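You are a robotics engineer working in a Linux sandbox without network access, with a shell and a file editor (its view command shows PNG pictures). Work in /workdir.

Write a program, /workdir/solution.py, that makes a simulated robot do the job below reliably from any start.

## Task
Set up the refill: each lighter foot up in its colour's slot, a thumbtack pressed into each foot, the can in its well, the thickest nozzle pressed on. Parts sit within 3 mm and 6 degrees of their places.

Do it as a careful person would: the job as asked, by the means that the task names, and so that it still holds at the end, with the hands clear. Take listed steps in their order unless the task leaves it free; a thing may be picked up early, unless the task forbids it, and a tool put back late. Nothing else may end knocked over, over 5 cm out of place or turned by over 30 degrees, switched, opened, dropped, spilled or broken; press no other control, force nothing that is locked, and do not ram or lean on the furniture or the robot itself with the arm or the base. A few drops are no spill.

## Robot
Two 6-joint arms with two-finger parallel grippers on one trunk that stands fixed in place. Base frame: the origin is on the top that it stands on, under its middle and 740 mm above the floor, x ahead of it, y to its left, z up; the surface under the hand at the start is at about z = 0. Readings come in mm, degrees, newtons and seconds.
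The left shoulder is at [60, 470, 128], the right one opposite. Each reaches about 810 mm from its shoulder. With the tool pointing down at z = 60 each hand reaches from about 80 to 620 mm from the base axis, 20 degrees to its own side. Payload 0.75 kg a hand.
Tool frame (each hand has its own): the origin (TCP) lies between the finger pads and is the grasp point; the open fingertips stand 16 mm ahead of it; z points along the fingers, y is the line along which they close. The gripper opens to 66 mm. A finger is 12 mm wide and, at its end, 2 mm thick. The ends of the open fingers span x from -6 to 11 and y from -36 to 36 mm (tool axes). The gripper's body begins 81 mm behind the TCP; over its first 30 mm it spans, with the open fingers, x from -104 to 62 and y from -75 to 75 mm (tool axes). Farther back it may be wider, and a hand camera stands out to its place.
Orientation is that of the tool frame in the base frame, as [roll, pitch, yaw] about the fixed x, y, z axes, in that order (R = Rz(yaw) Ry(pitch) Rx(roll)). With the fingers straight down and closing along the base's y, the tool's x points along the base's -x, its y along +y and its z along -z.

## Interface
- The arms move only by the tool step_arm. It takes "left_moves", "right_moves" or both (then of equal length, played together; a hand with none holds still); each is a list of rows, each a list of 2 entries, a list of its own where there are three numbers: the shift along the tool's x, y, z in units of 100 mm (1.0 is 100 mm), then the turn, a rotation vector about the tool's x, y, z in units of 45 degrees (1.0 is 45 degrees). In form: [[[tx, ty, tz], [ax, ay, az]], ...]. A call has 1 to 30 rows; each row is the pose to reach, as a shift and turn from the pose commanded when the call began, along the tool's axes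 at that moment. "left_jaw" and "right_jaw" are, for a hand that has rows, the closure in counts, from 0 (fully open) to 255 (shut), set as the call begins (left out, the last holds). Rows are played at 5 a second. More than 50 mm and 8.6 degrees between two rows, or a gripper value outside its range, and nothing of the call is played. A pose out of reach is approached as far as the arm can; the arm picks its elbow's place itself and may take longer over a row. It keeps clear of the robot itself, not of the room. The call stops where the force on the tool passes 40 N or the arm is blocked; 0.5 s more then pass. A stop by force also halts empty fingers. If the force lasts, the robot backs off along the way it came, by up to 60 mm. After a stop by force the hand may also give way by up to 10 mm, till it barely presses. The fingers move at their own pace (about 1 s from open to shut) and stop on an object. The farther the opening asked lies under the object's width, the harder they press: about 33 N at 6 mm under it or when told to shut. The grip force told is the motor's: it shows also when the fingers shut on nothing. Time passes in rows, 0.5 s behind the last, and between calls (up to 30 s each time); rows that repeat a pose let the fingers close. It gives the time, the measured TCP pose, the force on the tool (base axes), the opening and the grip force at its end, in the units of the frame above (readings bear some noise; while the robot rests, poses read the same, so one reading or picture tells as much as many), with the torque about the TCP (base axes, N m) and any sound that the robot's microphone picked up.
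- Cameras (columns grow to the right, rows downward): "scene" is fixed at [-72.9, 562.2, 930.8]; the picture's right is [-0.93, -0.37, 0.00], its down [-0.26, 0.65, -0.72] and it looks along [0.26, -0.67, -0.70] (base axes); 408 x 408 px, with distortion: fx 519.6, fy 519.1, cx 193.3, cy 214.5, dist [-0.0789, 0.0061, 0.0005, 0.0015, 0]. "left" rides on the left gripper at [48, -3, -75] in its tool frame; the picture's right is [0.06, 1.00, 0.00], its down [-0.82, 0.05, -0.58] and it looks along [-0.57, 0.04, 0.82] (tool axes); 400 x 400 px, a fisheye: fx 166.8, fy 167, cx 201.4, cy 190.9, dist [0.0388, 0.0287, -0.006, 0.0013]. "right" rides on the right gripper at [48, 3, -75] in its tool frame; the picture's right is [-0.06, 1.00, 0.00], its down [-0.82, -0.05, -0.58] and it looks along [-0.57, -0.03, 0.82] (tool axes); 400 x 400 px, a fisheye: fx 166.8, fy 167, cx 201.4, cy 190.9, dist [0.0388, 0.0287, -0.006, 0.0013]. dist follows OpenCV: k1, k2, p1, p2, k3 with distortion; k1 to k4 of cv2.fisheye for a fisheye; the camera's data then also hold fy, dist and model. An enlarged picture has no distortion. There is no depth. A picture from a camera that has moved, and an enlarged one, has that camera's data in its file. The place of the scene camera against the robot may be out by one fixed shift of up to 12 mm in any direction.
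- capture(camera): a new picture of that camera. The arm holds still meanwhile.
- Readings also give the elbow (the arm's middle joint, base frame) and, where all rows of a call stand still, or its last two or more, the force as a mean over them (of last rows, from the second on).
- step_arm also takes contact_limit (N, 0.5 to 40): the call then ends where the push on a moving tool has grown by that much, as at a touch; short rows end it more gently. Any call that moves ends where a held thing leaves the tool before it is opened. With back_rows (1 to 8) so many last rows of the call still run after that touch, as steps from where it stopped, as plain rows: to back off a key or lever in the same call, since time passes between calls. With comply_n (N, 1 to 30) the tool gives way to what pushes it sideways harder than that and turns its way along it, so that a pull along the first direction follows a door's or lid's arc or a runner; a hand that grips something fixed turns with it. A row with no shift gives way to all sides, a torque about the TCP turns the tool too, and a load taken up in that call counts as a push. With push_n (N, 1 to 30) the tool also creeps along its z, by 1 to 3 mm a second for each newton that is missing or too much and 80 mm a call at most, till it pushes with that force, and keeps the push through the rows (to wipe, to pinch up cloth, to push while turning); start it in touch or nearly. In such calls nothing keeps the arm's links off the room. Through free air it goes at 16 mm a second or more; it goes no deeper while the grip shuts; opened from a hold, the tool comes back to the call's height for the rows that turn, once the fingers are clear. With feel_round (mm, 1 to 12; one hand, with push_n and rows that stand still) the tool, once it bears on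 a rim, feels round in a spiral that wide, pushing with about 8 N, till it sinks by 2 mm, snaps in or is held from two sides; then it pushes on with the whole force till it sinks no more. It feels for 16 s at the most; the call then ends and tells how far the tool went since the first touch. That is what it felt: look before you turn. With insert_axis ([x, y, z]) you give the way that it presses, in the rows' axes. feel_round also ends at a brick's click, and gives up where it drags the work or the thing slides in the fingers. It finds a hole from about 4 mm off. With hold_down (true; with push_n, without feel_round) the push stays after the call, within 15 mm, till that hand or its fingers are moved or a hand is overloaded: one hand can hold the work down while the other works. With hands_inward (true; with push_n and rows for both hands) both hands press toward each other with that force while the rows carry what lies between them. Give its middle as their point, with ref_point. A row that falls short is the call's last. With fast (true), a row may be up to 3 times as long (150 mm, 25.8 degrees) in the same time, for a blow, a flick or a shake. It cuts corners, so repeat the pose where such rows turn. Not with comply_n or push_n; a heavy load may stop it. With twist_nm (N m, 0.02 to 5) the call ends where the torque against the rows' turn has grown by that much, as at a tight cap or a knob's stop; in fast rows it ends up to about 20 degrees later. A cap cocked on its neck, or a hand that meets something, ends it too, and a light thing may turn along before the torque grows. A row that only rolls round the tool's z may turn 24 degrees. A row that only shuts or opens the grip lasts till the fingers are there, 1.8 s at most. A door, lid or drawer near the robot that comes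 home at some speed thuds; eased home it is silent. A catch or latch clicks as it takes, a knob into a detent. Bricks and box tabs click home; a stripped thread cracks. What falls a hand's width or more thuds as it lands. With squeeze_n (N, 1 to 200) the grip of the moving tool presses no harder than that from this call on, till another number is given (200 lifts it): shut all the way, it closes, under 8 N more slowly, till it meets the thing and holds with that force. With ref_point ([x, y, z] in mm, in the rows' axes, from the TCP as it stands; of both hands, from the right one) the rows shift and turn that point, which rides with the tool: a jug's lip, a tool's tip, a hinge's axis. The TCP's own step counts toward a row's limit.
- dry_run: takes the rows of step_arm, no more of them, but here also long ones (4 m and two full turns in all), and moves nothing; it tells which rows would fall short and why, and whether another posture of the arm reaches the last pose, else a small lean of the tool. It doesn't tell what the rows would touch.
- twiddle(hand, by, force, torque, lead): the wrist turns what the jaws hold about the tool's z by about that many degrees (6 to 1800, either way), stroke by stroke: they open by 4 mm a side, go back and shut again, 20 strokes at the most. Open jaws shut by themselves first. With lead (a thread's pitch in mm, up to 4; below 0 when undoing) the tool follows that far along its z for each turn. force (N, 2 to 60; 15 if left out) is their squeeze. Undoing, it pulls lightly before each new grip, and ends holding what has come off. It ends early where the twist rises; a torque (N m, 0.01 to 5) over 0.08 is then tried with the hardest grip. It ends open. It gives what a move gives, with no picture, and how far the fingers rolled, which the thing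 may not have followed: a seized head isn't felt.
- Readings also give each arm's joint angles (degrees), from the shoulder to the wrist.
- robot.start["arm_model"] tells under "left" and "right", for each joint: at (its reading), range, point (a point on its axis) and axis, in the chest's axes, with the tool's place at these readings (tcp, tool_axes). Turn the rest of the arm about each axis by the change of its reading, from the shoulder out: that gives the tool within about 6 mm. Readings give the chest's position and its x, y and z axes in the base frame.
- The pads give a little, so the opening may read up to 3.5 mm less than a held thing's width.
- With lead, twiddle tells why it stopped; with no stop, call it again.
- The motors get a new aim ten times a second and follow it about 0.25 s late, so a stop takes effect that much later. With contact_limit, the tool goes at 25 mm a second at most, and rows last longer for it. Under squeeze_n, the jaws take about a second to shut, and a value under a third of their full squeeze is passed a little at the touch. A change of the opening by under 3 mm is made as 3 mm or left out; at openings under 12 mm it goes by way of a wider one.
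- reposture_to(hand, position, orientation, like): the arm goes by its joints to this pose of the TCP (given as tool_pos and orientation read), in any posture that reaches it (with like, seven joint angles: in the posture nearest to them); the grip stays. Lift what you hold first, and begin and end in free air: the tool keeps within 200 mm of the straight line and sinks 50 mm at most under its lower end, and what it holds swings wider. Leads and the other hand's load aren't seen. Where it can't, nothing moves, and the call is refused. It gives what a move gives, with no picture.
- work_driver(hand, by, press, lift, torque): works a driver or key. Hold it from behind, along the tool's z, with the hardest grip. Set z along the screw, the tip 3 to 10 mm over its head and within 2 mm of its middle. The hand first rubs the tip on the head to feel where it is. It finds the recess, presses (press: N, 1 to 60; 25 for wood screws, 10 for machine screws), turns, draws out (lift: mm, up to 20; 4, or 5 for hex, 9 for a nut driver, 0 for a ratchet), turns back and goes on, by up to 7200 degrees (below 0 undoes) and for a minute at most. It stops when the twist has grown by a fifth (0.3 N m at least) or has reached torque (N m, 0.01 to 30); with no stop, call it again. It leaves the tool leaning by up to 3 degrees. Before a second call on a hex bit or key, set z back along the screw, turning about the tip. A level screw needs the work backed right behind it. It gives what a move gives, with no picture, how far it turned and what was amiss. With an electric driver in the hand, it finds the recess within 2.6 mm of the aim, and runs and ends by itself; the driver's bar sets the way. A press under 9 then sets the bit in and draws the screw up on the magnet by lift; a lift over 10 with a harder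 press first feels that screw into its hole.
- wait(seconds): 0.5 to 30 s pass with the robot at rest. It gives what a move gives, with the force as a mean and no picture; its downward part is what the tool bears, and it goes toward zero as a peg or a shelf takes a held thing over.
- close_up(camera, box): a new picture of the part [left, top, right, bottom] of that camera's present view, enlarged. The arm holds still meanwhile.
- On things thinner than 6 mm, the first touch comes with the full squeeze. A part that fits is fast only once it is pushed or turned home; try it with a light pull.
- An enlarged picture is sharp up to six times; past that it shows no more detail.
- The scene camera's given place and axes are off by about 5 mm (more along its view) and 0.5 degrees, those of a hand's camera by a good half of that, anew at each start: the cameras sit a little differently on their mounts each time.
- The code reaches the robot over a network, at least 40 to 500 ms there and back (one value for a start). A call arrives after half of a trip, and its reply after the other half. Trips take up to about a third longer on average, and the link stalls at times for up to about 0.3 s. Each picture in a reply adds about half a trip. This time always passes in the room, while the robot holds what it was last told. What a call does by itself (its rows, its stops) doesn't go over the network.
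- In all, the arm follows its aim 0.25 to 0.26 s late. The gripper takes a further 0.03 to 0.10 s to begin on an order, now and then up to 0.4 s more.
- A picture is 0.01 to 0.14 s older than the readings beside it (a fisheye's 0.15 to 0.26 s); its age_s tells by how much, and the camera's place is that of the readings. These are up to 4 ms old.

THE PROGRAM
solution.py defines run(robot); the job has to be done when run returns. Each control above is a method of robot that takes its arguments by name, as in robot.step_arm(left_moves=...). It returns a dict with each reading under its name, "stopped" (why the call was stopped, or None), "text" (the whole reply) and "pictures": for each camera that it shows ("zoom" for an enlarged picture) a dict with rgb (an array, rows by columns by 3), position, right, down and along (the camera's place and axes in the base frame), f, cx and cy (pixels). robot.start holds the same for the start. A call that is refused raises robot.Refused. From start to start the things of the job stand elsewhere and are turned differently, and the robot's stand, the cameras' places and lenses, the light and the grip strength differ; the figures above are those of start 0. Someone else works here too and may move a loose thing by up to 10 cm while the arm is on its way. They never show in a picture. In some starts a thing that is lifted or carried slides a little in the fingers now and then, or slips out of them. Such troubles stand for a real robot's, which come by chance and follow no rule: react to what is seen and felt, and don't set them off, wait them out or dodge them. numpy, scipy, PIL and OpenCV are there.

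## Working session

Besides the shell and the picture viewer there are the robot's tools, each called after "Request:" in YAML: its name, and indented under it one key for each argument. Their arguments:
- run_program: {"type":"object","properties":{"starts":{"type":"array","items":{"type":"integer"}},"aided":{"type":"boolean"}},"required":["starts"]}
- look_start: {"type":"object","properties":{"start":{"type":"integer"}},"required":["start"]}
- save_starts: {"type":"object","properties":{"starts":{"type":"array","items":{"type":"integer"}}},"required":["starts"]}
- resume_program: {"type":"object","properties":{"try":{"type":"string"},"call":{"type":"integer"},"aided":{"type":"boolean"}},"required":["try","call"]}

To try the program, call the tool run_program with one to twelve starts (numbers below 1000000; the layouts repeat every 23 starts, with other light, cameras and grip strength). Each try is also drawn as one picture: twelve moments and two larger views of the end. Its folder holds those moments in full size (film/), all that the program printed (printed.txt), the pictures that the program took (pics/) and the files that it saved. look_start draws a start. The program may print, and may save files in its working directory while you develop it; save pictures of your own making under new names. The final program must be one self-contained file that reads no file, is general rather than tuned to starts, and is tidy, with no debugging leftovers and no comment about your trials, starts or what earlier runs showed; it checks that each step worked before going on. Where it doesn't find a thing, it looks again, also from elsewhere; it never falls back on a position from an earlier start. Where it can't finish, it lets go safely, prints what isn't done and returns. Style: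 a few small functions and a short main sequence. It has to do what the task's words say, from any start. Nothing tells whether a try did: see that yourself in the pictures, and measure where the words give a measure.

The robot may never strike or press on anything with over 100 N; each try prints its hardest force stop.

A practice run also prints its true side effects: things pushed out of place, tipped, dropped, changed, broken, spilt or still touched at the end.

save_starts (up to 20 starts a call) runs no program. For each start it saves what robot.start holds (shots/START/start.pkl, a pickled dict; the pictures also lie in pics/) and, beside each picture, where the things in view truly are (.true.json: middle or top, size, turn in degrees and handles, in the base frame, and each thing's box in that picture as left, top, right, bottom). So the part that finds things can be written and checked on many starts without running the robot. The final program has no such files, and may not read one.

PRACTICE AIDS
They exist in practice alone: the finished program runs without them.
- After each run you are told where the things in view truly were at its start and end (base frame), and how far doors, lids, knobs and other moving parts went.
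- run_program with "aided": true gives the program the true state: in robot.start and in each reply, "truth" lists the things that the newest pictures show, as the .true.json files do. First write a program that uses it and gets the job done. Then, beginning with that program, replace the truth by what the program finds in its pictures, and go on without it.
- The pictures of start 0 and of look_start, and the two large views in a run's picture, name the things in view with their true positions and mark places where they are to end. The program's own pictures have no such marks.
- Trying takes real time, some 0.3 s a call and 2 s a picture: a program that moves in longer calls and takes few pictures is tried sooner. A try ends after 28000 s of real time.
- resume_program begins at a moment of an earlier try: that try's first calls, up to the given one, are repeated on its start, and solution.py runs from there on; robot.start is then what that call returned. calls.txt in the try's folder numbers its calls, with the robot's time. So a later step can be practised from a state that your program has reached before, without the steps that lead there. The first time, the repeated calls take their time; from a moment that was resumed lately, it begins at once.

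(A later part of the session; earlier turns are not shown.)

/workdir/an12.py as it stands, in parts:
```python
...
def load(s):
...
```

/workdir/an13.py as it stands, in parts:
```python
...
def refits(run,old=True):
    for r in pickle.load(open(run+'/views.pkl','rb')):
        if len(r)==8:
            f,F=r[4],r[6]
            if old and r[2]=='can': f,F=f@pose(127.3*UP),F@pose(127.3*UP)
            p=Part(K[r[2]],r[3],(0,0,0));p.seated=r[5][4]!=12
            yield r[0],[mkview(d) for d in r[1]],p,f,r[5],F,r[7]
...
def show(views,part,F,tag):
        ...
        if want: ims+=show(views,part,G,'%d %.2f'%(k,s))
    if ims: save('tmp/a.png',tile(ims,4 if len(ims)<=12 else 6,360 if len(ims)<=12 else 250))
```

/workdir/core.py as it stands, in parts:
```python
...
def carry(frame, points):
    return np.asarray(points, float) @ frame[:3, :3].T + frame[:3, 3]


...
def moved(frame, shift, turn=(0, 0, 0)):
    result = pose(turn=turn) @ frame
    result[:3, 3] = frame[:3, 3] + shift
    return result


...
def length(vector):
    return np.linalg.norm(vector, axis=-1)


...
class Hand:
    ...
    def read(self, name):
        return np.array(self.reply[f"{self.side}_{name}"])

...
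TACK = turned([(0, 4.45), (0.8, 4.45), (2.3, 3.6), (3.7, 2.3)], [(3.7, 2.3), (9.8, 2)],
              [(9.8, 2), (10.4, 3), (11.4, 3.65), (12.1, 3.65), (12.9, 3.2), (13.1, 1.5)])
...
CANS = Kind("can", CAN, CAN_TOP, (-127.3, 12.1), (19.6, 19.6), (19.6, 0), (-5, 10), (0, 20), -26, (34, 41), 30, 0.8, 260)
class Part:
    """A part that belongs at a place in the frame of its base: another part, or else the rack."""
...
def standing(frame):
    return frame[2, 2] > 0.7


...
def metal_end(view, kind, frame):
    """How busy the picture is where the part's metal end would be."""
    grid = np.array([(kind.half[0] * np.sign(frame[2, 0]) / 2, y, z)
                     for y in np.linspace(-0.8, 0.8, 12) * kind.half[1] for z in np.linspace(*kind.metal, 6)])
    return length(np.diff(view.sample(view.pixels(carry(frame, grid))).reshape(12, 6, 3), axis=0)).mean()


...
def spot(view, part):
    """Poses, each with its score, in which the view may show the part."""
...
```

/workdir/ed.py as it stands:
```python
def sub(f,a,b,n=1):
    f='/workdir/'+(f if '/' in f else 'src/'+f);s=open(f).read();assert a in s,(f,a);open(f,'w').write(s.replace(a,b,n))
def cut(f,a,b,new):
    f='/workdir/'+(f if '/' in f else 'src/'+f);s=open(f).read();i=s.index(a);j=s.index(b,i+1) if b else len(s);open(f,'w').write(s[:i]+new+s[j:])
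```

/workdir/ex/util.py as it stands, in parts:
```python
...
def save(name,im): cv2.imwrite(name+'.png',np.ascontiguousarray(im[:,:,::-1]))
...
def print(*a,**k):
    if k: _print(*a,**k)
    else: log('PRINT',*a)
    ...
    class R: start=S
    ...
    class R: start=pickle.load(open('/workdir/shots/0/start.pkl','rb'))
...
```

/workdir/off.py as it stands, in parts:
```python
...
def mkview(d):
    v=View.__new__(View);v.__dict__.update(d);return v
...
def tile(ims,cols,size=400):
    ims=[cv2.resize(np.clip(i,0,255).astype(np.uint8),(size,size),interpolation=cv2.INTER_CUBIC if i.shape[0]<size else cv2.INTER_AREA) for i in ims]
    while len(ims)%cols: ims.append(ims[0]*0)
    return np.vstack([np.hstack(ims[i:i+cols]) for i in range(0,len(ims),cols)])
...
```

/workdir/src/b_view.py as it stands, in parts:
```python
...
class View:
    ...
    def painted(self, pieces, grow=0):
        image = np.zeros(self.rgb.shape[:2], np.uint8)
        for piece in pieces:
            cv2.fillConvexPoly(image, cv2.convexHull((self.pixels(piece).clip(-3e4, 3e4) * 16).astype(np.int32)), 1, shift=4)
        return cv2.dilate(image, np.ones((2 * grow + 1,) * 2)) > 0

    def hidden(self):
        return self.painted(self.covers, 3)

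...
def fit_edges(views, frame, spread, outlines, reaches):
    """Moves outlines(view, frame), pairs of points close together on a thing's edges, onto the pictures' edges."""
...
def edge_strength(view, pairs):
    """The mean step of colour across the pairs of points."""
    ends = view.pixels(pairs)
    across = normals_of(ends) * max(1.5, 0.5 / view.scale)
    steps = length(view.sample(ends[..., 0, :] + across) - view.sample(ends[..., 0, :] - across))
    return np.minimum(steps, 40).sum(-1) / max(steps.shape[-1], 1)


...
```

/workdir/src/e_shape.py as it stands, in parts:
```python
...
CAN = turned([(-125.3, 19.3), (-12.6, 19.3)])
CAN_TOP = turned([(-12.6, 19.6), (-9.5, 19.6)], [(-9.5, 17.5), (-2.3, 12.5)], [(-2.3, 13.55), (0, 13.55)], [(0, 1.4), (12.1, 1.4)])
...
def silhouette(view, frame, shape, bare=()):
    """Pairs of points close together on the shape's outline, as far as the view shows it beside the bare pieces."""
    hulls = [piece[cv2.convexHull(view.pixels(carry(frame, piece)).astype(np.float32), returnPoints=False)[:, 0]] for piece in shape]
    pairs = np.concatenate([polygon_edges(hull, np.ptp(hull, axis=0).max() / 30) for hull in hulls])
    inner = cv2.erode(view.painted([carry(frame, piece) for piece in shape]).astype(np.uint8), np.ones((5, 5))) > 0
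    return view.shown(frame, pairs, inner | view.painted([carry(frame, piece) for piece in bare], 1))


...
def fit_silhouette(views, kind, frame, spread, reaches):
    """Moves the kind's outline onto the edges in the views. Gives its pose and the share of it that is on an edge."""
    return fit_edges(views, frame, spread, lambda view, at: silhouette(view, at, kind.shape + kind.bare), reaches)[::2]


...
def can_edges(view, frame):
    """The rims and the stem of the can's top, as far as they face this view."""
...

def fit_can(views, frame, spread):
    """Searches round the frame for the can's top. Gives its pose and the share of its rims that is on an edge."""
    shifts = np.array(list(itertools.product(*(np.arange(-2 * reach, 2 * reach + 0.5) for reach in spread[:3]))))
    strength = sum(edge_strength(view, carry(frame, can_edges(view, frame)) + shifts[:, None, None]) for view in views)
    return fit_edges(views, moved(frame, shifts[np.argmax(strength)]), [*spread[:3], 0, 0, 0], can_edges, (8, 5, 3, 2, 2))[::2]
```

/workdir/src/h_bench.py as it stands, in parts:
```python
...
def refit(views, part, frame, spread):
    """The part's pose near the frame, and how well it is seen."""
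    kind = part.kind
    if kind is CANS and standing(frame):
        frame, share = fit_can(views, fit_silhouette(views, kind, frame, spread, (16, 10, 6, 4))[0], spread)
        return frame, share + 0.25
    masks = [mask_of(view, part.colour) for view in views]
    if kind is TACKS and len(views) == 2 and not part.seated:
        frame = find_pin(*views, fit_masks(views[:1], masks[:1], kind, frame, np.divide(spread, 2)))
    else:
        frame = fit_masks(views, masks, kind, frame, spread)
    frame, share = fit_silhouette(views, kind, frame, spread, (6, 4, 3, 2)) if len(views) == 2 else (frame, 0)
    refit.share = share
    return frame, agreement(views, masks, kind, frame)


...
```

```bash
cd /workdir && cat > e1.py <<'E'
from ed import *
s=open('src/e_shape.py').read()
s=s[:s.index('def fit_can')]+'''def fit_can(views, frame, spread):
    """Searches round the frame for the can's top, each view at its own best height.
    Gives its pose and the share of its rims that is on an edge."""
    shifts = np.stack(np.meshgrid(*(np.arange(-2 * reach, 2 * reach + 0.5) for reach in spread[:3]), indexing="ij"), -1)
    strengths = [edge_strength(view, carry(frame, can_edges(view, frame)) + shifts[..., None, None, :]) - 0.02 * length(shifts)
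                 for view in views]
    best = np.unravel_index(np.argmax(sum(strength.max(2) for strength in strengths)), shifts.shape[:2])
    found = [shifts[best][np.argmax(strength[best])] for strength in strengths]
    views[-1].camera = moved(views[-1].camera, found[0] - found[-1])
    return fit_edges(views, moved(frame, found[0]), (*spread[:3], 0, 0, 0), can_edges, (5, 3, 2, 2))[::2]
'''
open('src/e_shape.py','w').write(s)
sub('h_bench.py','''        frame, share = fit_can(views, fit_silhouette(views, kind, frame, spread, (16, 10, 6, 4))[0], spread)
''','''        frame, share = fit_can(views, frame, spread)
        if spread[4] > 1:
            frame = fit_edges(views, frame, spread, lambda view, at: np.r_[can_edges(view, at), silhouette(view, at, CAN, CAN_TOP)], (10, 8, 6, 4, 3))[0]
''')
E
python e1.py && ./build.sh ex/full.py && python an13.py 5 can 200 244; python an13.py 2 can 120 182; python an13.py 4 can 172 195 | grep -v down
```

```text
201 can [-154.1  12.3  19.6] down164 0.01/0.00 dz0.0 da0.0 was [-154.6  10.4  19.6] down164 0.01
204 can [-168.2  68.9  19.6] down-162 0.45/0.00 dz0.0 da0.0 was [-180.1  93.5  19.6] down-149 0.45
207 can [-189.4 116.5  19.6] down-133 0.40/0.00 dz0.0 da0.0 was [-238.7  73.9  19.6] down-125 0.80
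210 can [-232.9 146.6  19.6] down-109 0.54/0.00 dz0.0 da0.0 was [-325.2 133.9  19.6] down-59 0.83
213 can [-395.8  13.1  19.6] down8 0.95/0.00 dz0.0 da0.0 was [-388.7  13.6  19.6] down9 0.90
215 can [2.2 -75.7 179.9] [0. 0.] 0.72/0.00 dz0.4 da0.0 was [2.5 -75.5 177.4] [0.1 0.1] 0.71
217 can [-0.2 -75.3 168. ] [-0. -0.] 0.86/0.00 dz0.3 da-0.1 was [-0.2 -75.2 168.3] [-0.6 0.1] 0.89
219 can [0.1 -74.9 165.1] [0.2 -0.3] 0.75/0.00 dz0.4 da-0.1 was [-0. -74.6 165.3] [-0.5 -0.1] 0.88
221 can [-1.3 -76. 167. ] [-0.2 -0.2] 0.78/0.00 dz0.6 da-0.4 was [-1.4 -75.9 167.1] [-0.9 -0.2] 0.91
223 can [0.2 -74.1 134.6] [-0. -0.] 0.91/0.00 dz-0.4 da-0.6 was [0.2 -74.1 134.9] [-0.2 -0.1] 0.97
225 can [0.1 -73.6 134.5] [-0.2 -0.1] 0.96/0.00 dz0.0 da-0.6 was [0.4 -73.6 134.5] [-0.4 -0.1] 0.90
230 can [0.2 -73.2 135.9] [-0.4 -0.1] 0.87/0.00 dz0.6 da-1.7 was [0.9 -73.3 135.2] [-0.7 0.1] 0.80
236 can [0. -73.6 136.4] [-0.4 -0.1] 0.93/0.00 dz1.5 da-2.2 was [1.3 -73.6 134.9] [-0.7 0. ] 0.72
242 can [0.2 -73.4 136.3] [-0.4 -0.1] 0.87/0.00 dz1.1 da-1.9 was [1.3 -73.6 135.1] [-0.7 0. ] 0.70
121 can [-262.1 -80.3 127.3] [0. 0.] 0.90/0.00 dz0.0 da0.0 was [-262.1 -80.3 127.3] [0. 0.] 0.90
122 can [-261.9 -80.3 127.3] [0. 0.] 0.97/0.00 dz0.0 da0.0 was [-261.9 -80.3 127.3] [0. 0.] 0.97
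123 can [-0.3 -72.8 170.5] [-0.  0.2] 0.78/0.00 dz-2.2 da-0.3 was [-0.2 -72.9 175.1] [-0.1 0.1] 0.84
125 can [-0.3 -75. 161.2] [-0.2 0.1] 0.83/0.00 dz0.0 da-0.4 was [-0.4 -74.9 161.4] [-0.4 0.1] 0.99
127 can [-0.2 -75. 165.9] [-0.1 -0.1] 0.83/0.00 dz0.0 da-0.6 was [-0.5 -74.9 162.4] [-0.5 -0. ] 0.92
129 can [-0. -75.7 171.2] [0.3 -0.2] 0.83/0.00 dz0.4 da-0.9 was [-0.5 -77.1 170.1] [-0.3 -0.8] 0.85
131 can [-0.5 -75.1 133.5] [-0. -0.] 0.93/0.00 dz-0.9 da-0.2 was [-0.8 -75.1 134.4] [0.2 -0.2] 0.72
133 can [-0.4 -75. 133.4] [0.2 -0.2] 0.94/0.00 dz-1.1 da0.1 was [-1.2 -75. 134.3] [0.5 -0.4] 0.73
135 can [-0.5 -75. 133.6] [0.5 -0.4] 0.88/0.00 dz-0.9 da-0.1 was [-1. -75. 134.3] [0.7 -0.4] 0.79
137 can [-0.4 -74.9 133.7] [0.7 -0.4] 0.86/0.00 dz-0.4 da-0.3 was [-0.5 -75. 134.1] [0.6 -0.4] 0.84
143 can [-0.4 -74.8 134.6] [0.6 -0.4] 0.82/0.00 dz-0.1 da-1.4 was [-0.2 -74.8 134.7] [0.2 -0.1] 0.86
153 can [-0.1 -75.1 133.7] [0.6 -0.4] 0.85/0.00 dz-0.6 da-0.9 was [-0. -75.1 134.2] [0.2 -0.1] 0.93
179 can [-0.2 -74.9 134. ] [0.6 -0.4] 0.83/0.00 dz-0.3 da-0.0 was [-0.3 -74.9 134.2] [0.6 -0.4] 0.81
172 can [1.9 -70.5 178.7] [-0.1 0.6] 0.37/0.00 dz6.7 da4.0 was [7. -67.9 179.6] [-0.3 0.2] 0.35
177 can [-2.6 -78.2 180.6] [-1.4 -1.5] 0.69/0.00 dz4.4 da-1.2 was [-4. -73.7 179.3] [-0.3 -2.6] 0.51
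182 can [-1.7 -75.1 174.1] [-0.8 0.5] 0.43/0.00 dz7.0 da-1.1 was [-5.7 -69.9 175.6] [0.5 -0.8] 0.40
187 can [-2. -76.9 183. ] [-1.2 -0.1] 0.77/0.00 dz2.1 da-1.1 was [-3.8 -75.2 180.8] [-1. -1.4] 0.57
189 can [-1.4 -77.1 166.6] [-1.3 1. ] 0.86/0.00 dz-0.1 da-0.9 was [-1.4 -80. 166.4] [-1.  1.8] 0.52
194 can [-1.6 -74.6 172.5] [-0.6 1.6] 0.45/0.00 dz6.2 da-0.7 was [-8. -79.9 176.1] [-2.1 2.1] 0.32
```

```bash
cd /workdir && cat > an14.py <<'E'
from an13 import *
import core
can=Part(CANS,'blue',(0,0,0));ims=[]
for s in (0,2,4,5):
  o=[]
  for r in pickle.load(open(f'runs/035_start{s}/views.pkl','rb')):
    if len(r)==4 and r[2]=='can':
        if s==0 and r[0]>3: continue
        v=mkview(r[1][0]);al=[];fp=core.fit_patch
        def f(*a): x=fp(*a);al.append(x);return x
        core.fit_patch=f;R=spot(v,can);core.fit_patch=fp
        if not R: o.append('%d none'%r[0]);continue
        F,sc=R[0];up=al[-1][1];ly=max(al[0][1],al[1][1])
        t='%d:%d/%d'%(r[0],up*100,ly*100)
        if not standing(F):
            e=[edge_strength(v,carry(a[0],silhouette(v,a[0],CAN_TOP[1:],CAN))) for a in al[:2]];m=[metal_end(v,CANS,a[0]) for a in al[:2]]
            t+='(e%d,%d m%d,%d)'%(*e,*m);ims+=show([v],can,F,'%d/%d'%(s,r[0]))
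        o.append(t)
  print(s,' '.join(o))
save('tmp/a.png',tile(ims[:24],6,250))
E
rm -f tmp/a.png; python an14.py; python an13.py 4 thumbtack 90 170 | grep -v down | cut -c1-100;python an13.py 2 thumbtack 40 110 | grep -v down | cut -c1-100
```

```text
0 0:93/83 1:93/87 2:93/85 3:92/79
2 0:93/84 2:93/84 68:94/83 96:95/83 120:94/74
4 0:85/77 1:85/77 2:85/77 3:86/83 4:95/83 5:87/73 6:85/76 7:85/77 8:88/83 9:86/73 10:85/76 11:85/78 12:85/76 13:80/71 14:85/77 15:95/84 16:88/84 18 none 19:90/66 20:85/77 21:86/77 22:86/76 23:85/76 24:86/77 25:85/78 26:85/77 27:88/83 28:86/72 29:85/76 30:94/83 31:88/84 33 none 34:90/65 44:93/78 46:71/67 47:93/74 49:93/85 50:93/75 52:93/85 53:94/76 55:76/68 56:91/76 58:92/84 59:89/76 60:93/80 61:93/74 63 none 107:93/80 169:63/95(e6,15 m9,5) 171:65/97(e11,7 m11,4) 174:73/96(e14,3 m35,3) 176:64/97(e5,16 m3,12) 179:79/95(e5,5 m6,3) 181:62/97(e11,18 m18,10) 184:58/95(e29,3 m16,3) 186:63/97(e6,8 m5,22) 191:78/96(e6,3 m7,4) 193:62/97(e15,20 m19,10)
5 0:91/79 1:91/73 2:90/78 3:92/73 4:90/78 5:92/85 6:94/84 123:90/79 125:72/66 126:91/75 128:77/65 129:91/75 131:71/67 132:92/78 134:77/65 135:91/75 137:71/65 138:91/76 140 none 200:90/76 202 none 203:91/78 205:76/64 206:89/79 208:91/85 209:91/79 211:73/84(e3,12 m6,40) 212:52/95(e0,4 m16,3) 214:68/95(e3,9 m3,24)
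97 thu [8.4 -10.6 115.1] [1.7 -4.4] 0.52/0.62 dz0.8 da0.8 was [8.1 -10.5 114.9] [1.8 -4.4] 0.51
104 thu [9.9 -10.6 114. ] [1.7 -1.7] 0.54/0.58 dz0.6 da0.4 was [9.7 -10.5 113.9] [1.6 -1.8] 0.53
116 thu [9.4 -6.5 109. ] [0.1 -1.7] 0.85/0.45 dz1.0 da4.1 was [8.7 -6.4 108.7] [-14.2 -1.3] 0.88
118 thu [7.7 -8.9 101. ] [-0.6 0.2] 0.91/0.69 dz0.4 da-0.4 was [7.6 -8.9 101.1] [-1.1 0. ] 0.89
120 thu [6.5 -9.5 100.2] [3.2 0.2] 0.90/0.61 dz0.7 da-0.0 was [6.6 -9.5 100.1] [3.3 0.2] 0.89
122 thu [8.4 -10. 100.2] [-3.7 1.4] 0.83/0.48 dz0.7 da3.8 was [8.5 -9.8 99.9] [-4.6 0.9] 0.89
124 thu [6.5 -9.4 91.9] [0.2 -2.5] 0.95/0.60 dz-0.2 da0.4 was [6.5 -9.4 91.8] [0.3 -2.3] 0.93
126 thu [6.6 -9.1 88.7] [-0.8 -1.1] 0.93/0.53 dz1.3 da1.3 was [6.6 -9. 87.7] [-0.4 -1. ] 0.94
136 thu [8.4 38.9 118.6] [1.4 -1.8] 0.51/0.57 dz1.0 da0.8 was [8.5 38.9 118.4] [1.9 -1.8] 0.52
143 thu [9.1 38.7 107. ] [1.2 -1.6] 0.59/0.61 dz0.3 da-0.5 was [9.1 38.7 107.4] [1.3 -1.8] 0.60
145 thu [6.2 40.6 100.9] [0.4 -0. ] 0.46/0.65 dz0.3 da0.6 was [6.1 40.6 100.7] [-0.3 -0. ] 0.46
152 thu [9.6 38.4 117.4] [3.4 -2.9] 0.67/0.61 dz0.0 da1.1 was [9.4 38.5 117.3] [1.8 -2.9] 0.68
154 thu [6. 40.3 99.5] [-1. -0.1] 0.37/0.68 dz0.5 da1.8 was [5.9 40.4 98.9] [-2. -0.1] 0.37
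161 thu [12.6 38.8 107.1] [-1.2 3.3] 0.56/0.39 dz-0.9 da-2.7 was [12.1 38.7 107.9] [-4.9 3. ] 0.61
163 thu [5.  40.2 100.3] [-3.8 -0.4] 0.78/0.69 dz0.5 da1.6 was [5.  40.2 100.2] [-2.8 -0.6] 0.81
165 thu [6. 41.1 91.5] [-2.7 -0.7] 0.89/0.51 dz-0.5 da0.8 was [5.9 41.1 91.4] [-3.2 -0.4] 0.86
167 thu [6.1 40.9 89.1] [-5.1 -0.5] 0.70/0.37 dz-1.7 da1.4 was [6.3 41. 87.6] [-1.2 -0.4] 0.90
46 thu [7. -10.3 105.3] [0.6 0.3] 0.30/0.55 dz-0.2 da-0.2 was [7. -10.4 105.4] [1.3 0.9] 0.29
53 thu [7. -11.1 114.2] [-0.5 0.8] 0.83/0.70 dz-0.5 da1.8 was [6.8 -11. 114.2] [0.7 0.6] 0.86
55 thu [6.1 -10.  99.1] [-0.2 -0.1] 0.82/0.65 dz0.1 da3.1 was [6.1 -10.  98.9] [-0.  0.2] 0.87
57 thu [5.8 -9.8 91. ] [-2.4 -0.9] 0.93/0.59 dz-0.1 da-0.3 was [5.9 -9.8 91.2] [-2.6 -0.9] 0.92
59 thu [6.4 -9.6 87.6] [-1.3 0.3] 0.93/0.57 dz0.2 da0.5 was [6.3 -9.6 87.3] [-0.9 0.2] 0.93
74 thu [6.2 39.6 108.9] [4.4 1.6] 0.42/0.57 dz0.9 da0.9 was [5.9 39.6 108.3] [2.1 1.8] 0.43
81 thu [6.2 44.1 111.8] [-0.4 2.1] 0.79/0.70 dz0.2 da1.9 was [6.2 44.1 111.7] [-0.1 2.1] 0.82
83 thu [6.3 40.1 99. ] [-0.4 -0.4] 0.86/0.64 dz0.5 da0.7 was [6.4 40.2 98.9] [1. -0.2] 0.87
85 thu [5.9 40.5 91.9] [-1.2 1.1] 0.88/0.55 dz0.4 da0.2 was [6.1 40.6 91.6] [-0.9 1.1] 0.88
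87 thu [6. 40.2 88.4] [-1.8 0. ] 0.64/0.38 dz-3.5 da1.2 was [6.5 40.2 87.2] [-0.4 0.2] 0.89
102 thu [6.4 91.5 101.6] [-0.9 -1. ] 0.78/0.42 dz-0.5 da1.3 was [7.3 91.6 101.4] [4.3 -0.8] 0.71
104 thu [5.8 89.8 99.2] [-3.1 -0.4] 0.69/0.45 dz1.8 da4.6 was [5.5 89.9 97.9] [-1. -0.8] 0.74
106 thu [4.3 90.2 91.3] [-7.5 0. ] 0.90/0.58 dz-0.6 da-0.1 was [4.4 90.2 91.3] [-7.6 -0.1] 0.88
108 thu [3.9 90.4 91.7] [-8.7 -0.8] 0.91/0.61 dz-0.4 da-0.0 was [3.9 90.4 92. ] [-9. -1.] 0.90
110 thu [3.9 90.3 91.7] [-9.6 -0.6] 0.90/0.62 dz-0.3 da0.2 was [3.9 90.3 91.9] [-10.  -0.7] 0.90
```

View /workdir/tmp/a.png

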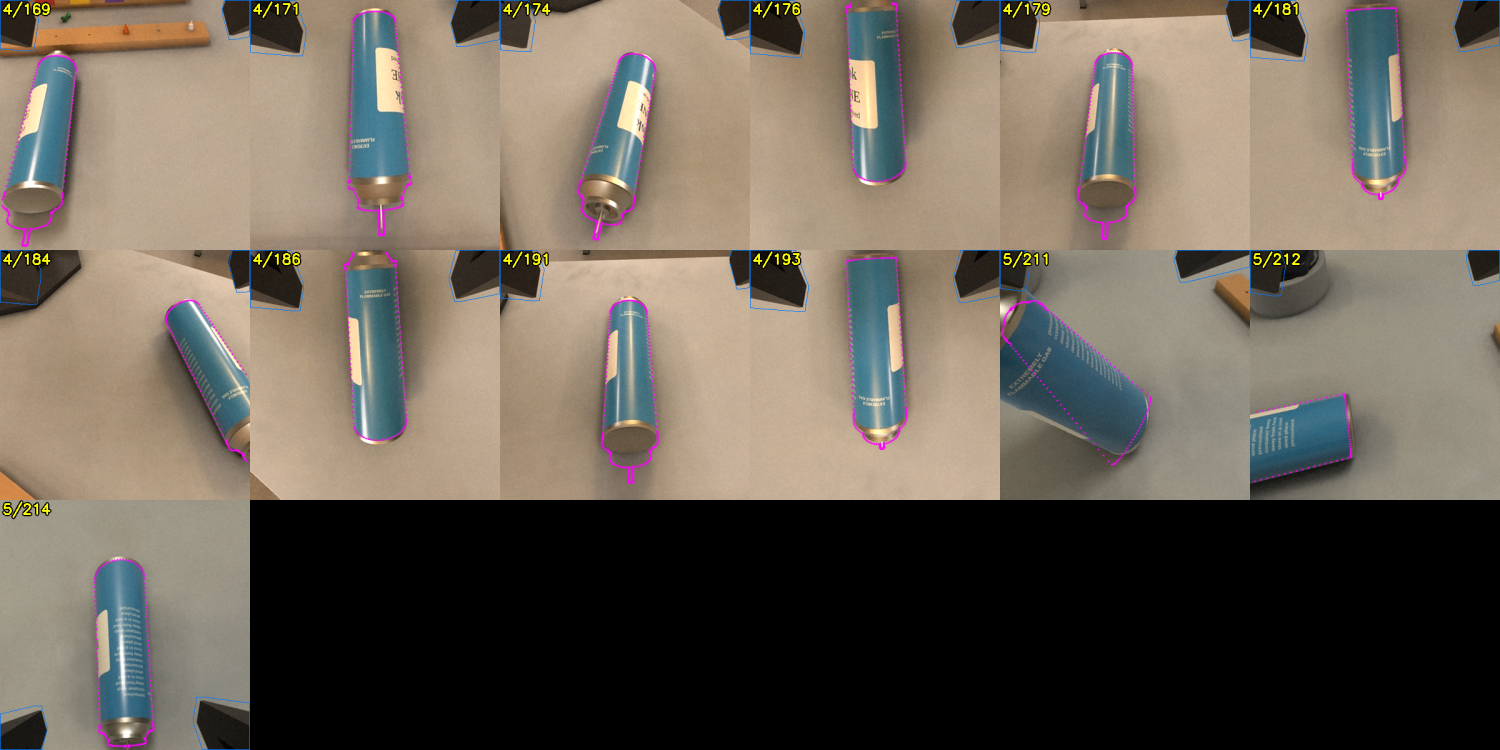

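```bash
cd /workdir && cat > an15.py <<'E'
from an13 import *
np.set_printoptions(precision=2)
for run,ks in (('runs/035_start2',(46,74,53)),('runs/035_start4',(97,145,154))):
  for k,views,part,f,spread,F,sc in refits(run):
    if k in ks:
        v=views[0];ins=cv2.erode(v.painted([carry(F,p) for p in TACK]).astype(np.uint8),np.ones((5,5)))>0;ins&=~v.hidden()
        H=cv2.cvtColor((v.rgb/v.grey).astype(np.float32),cv2.COLOR_RGB2HSV)[ins]
        print(k,v.grey,np.median(v.rgb[ins],0),*[np.percentile(H[:,i],(10,30,50,70,90)) for i in range(3)])
        fin=v.hidden()&(v.rgb.max(2)<60);H=cv2.cvtColor((v.rgb/v.grey).astype(np.float32),cv2.COLOR_RGB2HSV)[fin]
        print('   finger',np.median(v.rgb[fin],0),*[np.percentile(H[:,i],(10,50,90)) for i in range(3)])
E
python an15.py
```

```text
46 [167. 155. 141.] [ 6. 16.  4.] [ 63.49  84.84 113.93 121.69 127.64] [0.16 0.36 0.63 0.82 1.  ] [0.03 0.06 0.1  0.21 0.43]
   finger [37. 31. 27.] [12.07 25.98 61.  ] [0.08 0.15 0.25] [0.17 0.22 0.27]
53 [167. 155. 141.] [ 8. 27. 11.] [124.89 131.15 134.06 136.57 149.67] [0.29 0.54 0.73 0.88 0.95] [0.1  0.14 0.17 0.24 0.35]
   finger [42. 36. 31.] [ 13.53  30.08 101.96] [0.08 0.12 0.19] [0.19 0.25 0.3 ]
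74 [167. 155. 141.] [25. 36. 16.] [ 74.04  93.96 100.93 118.59 127.46] [0.2  0.25 0.45 0.69 0.9 ] [0.06 0.13 0.23 0.35 0.39]
   finger [44. 38. 31.] [20.95 30.79 64.97] [0.08 0.15 0.26] [0.19 0.26 0.34]
97 [158. 140. 121.] [ 6. 18.  5.] [100.58 119.24 123.95 129.88 146.12] [0.19 0.52 0.73 0.87 1.  ] [0.06 0.09 0.13 0.21 0.39]
   finger [44. 35. 27.] [13.73 29.81 56.19] [0.14 0.2  0.28] [0.22 0.28 0.34]
145 [158. 140. 121.] [ 7. 18.  6.] [ 91.79 115.19 121.93 129.23 143.35] [0.21 0.53 0.69 0.84 1.  ] [0.05 0.08 0.13 0.22 0.34]
   finger [46. 36. 26.] [21.88 32.95 49.8 ] [0.15 0.25 0.38] [0.23 0.29 0.35]
154 [158. 140. 121.] [ 7. 16.  5.] [ 67.15 109.36 120.   125.99 139.95] [0.17 0.52 0.67 0.82 1.  ] [0.04 0.07 0.11 0.2  0.32]
   finger [42. 33. 23.] [22.06 33.08 48.75] [0.16 0.27 0.41] [0.2  0.27 0.33]
```

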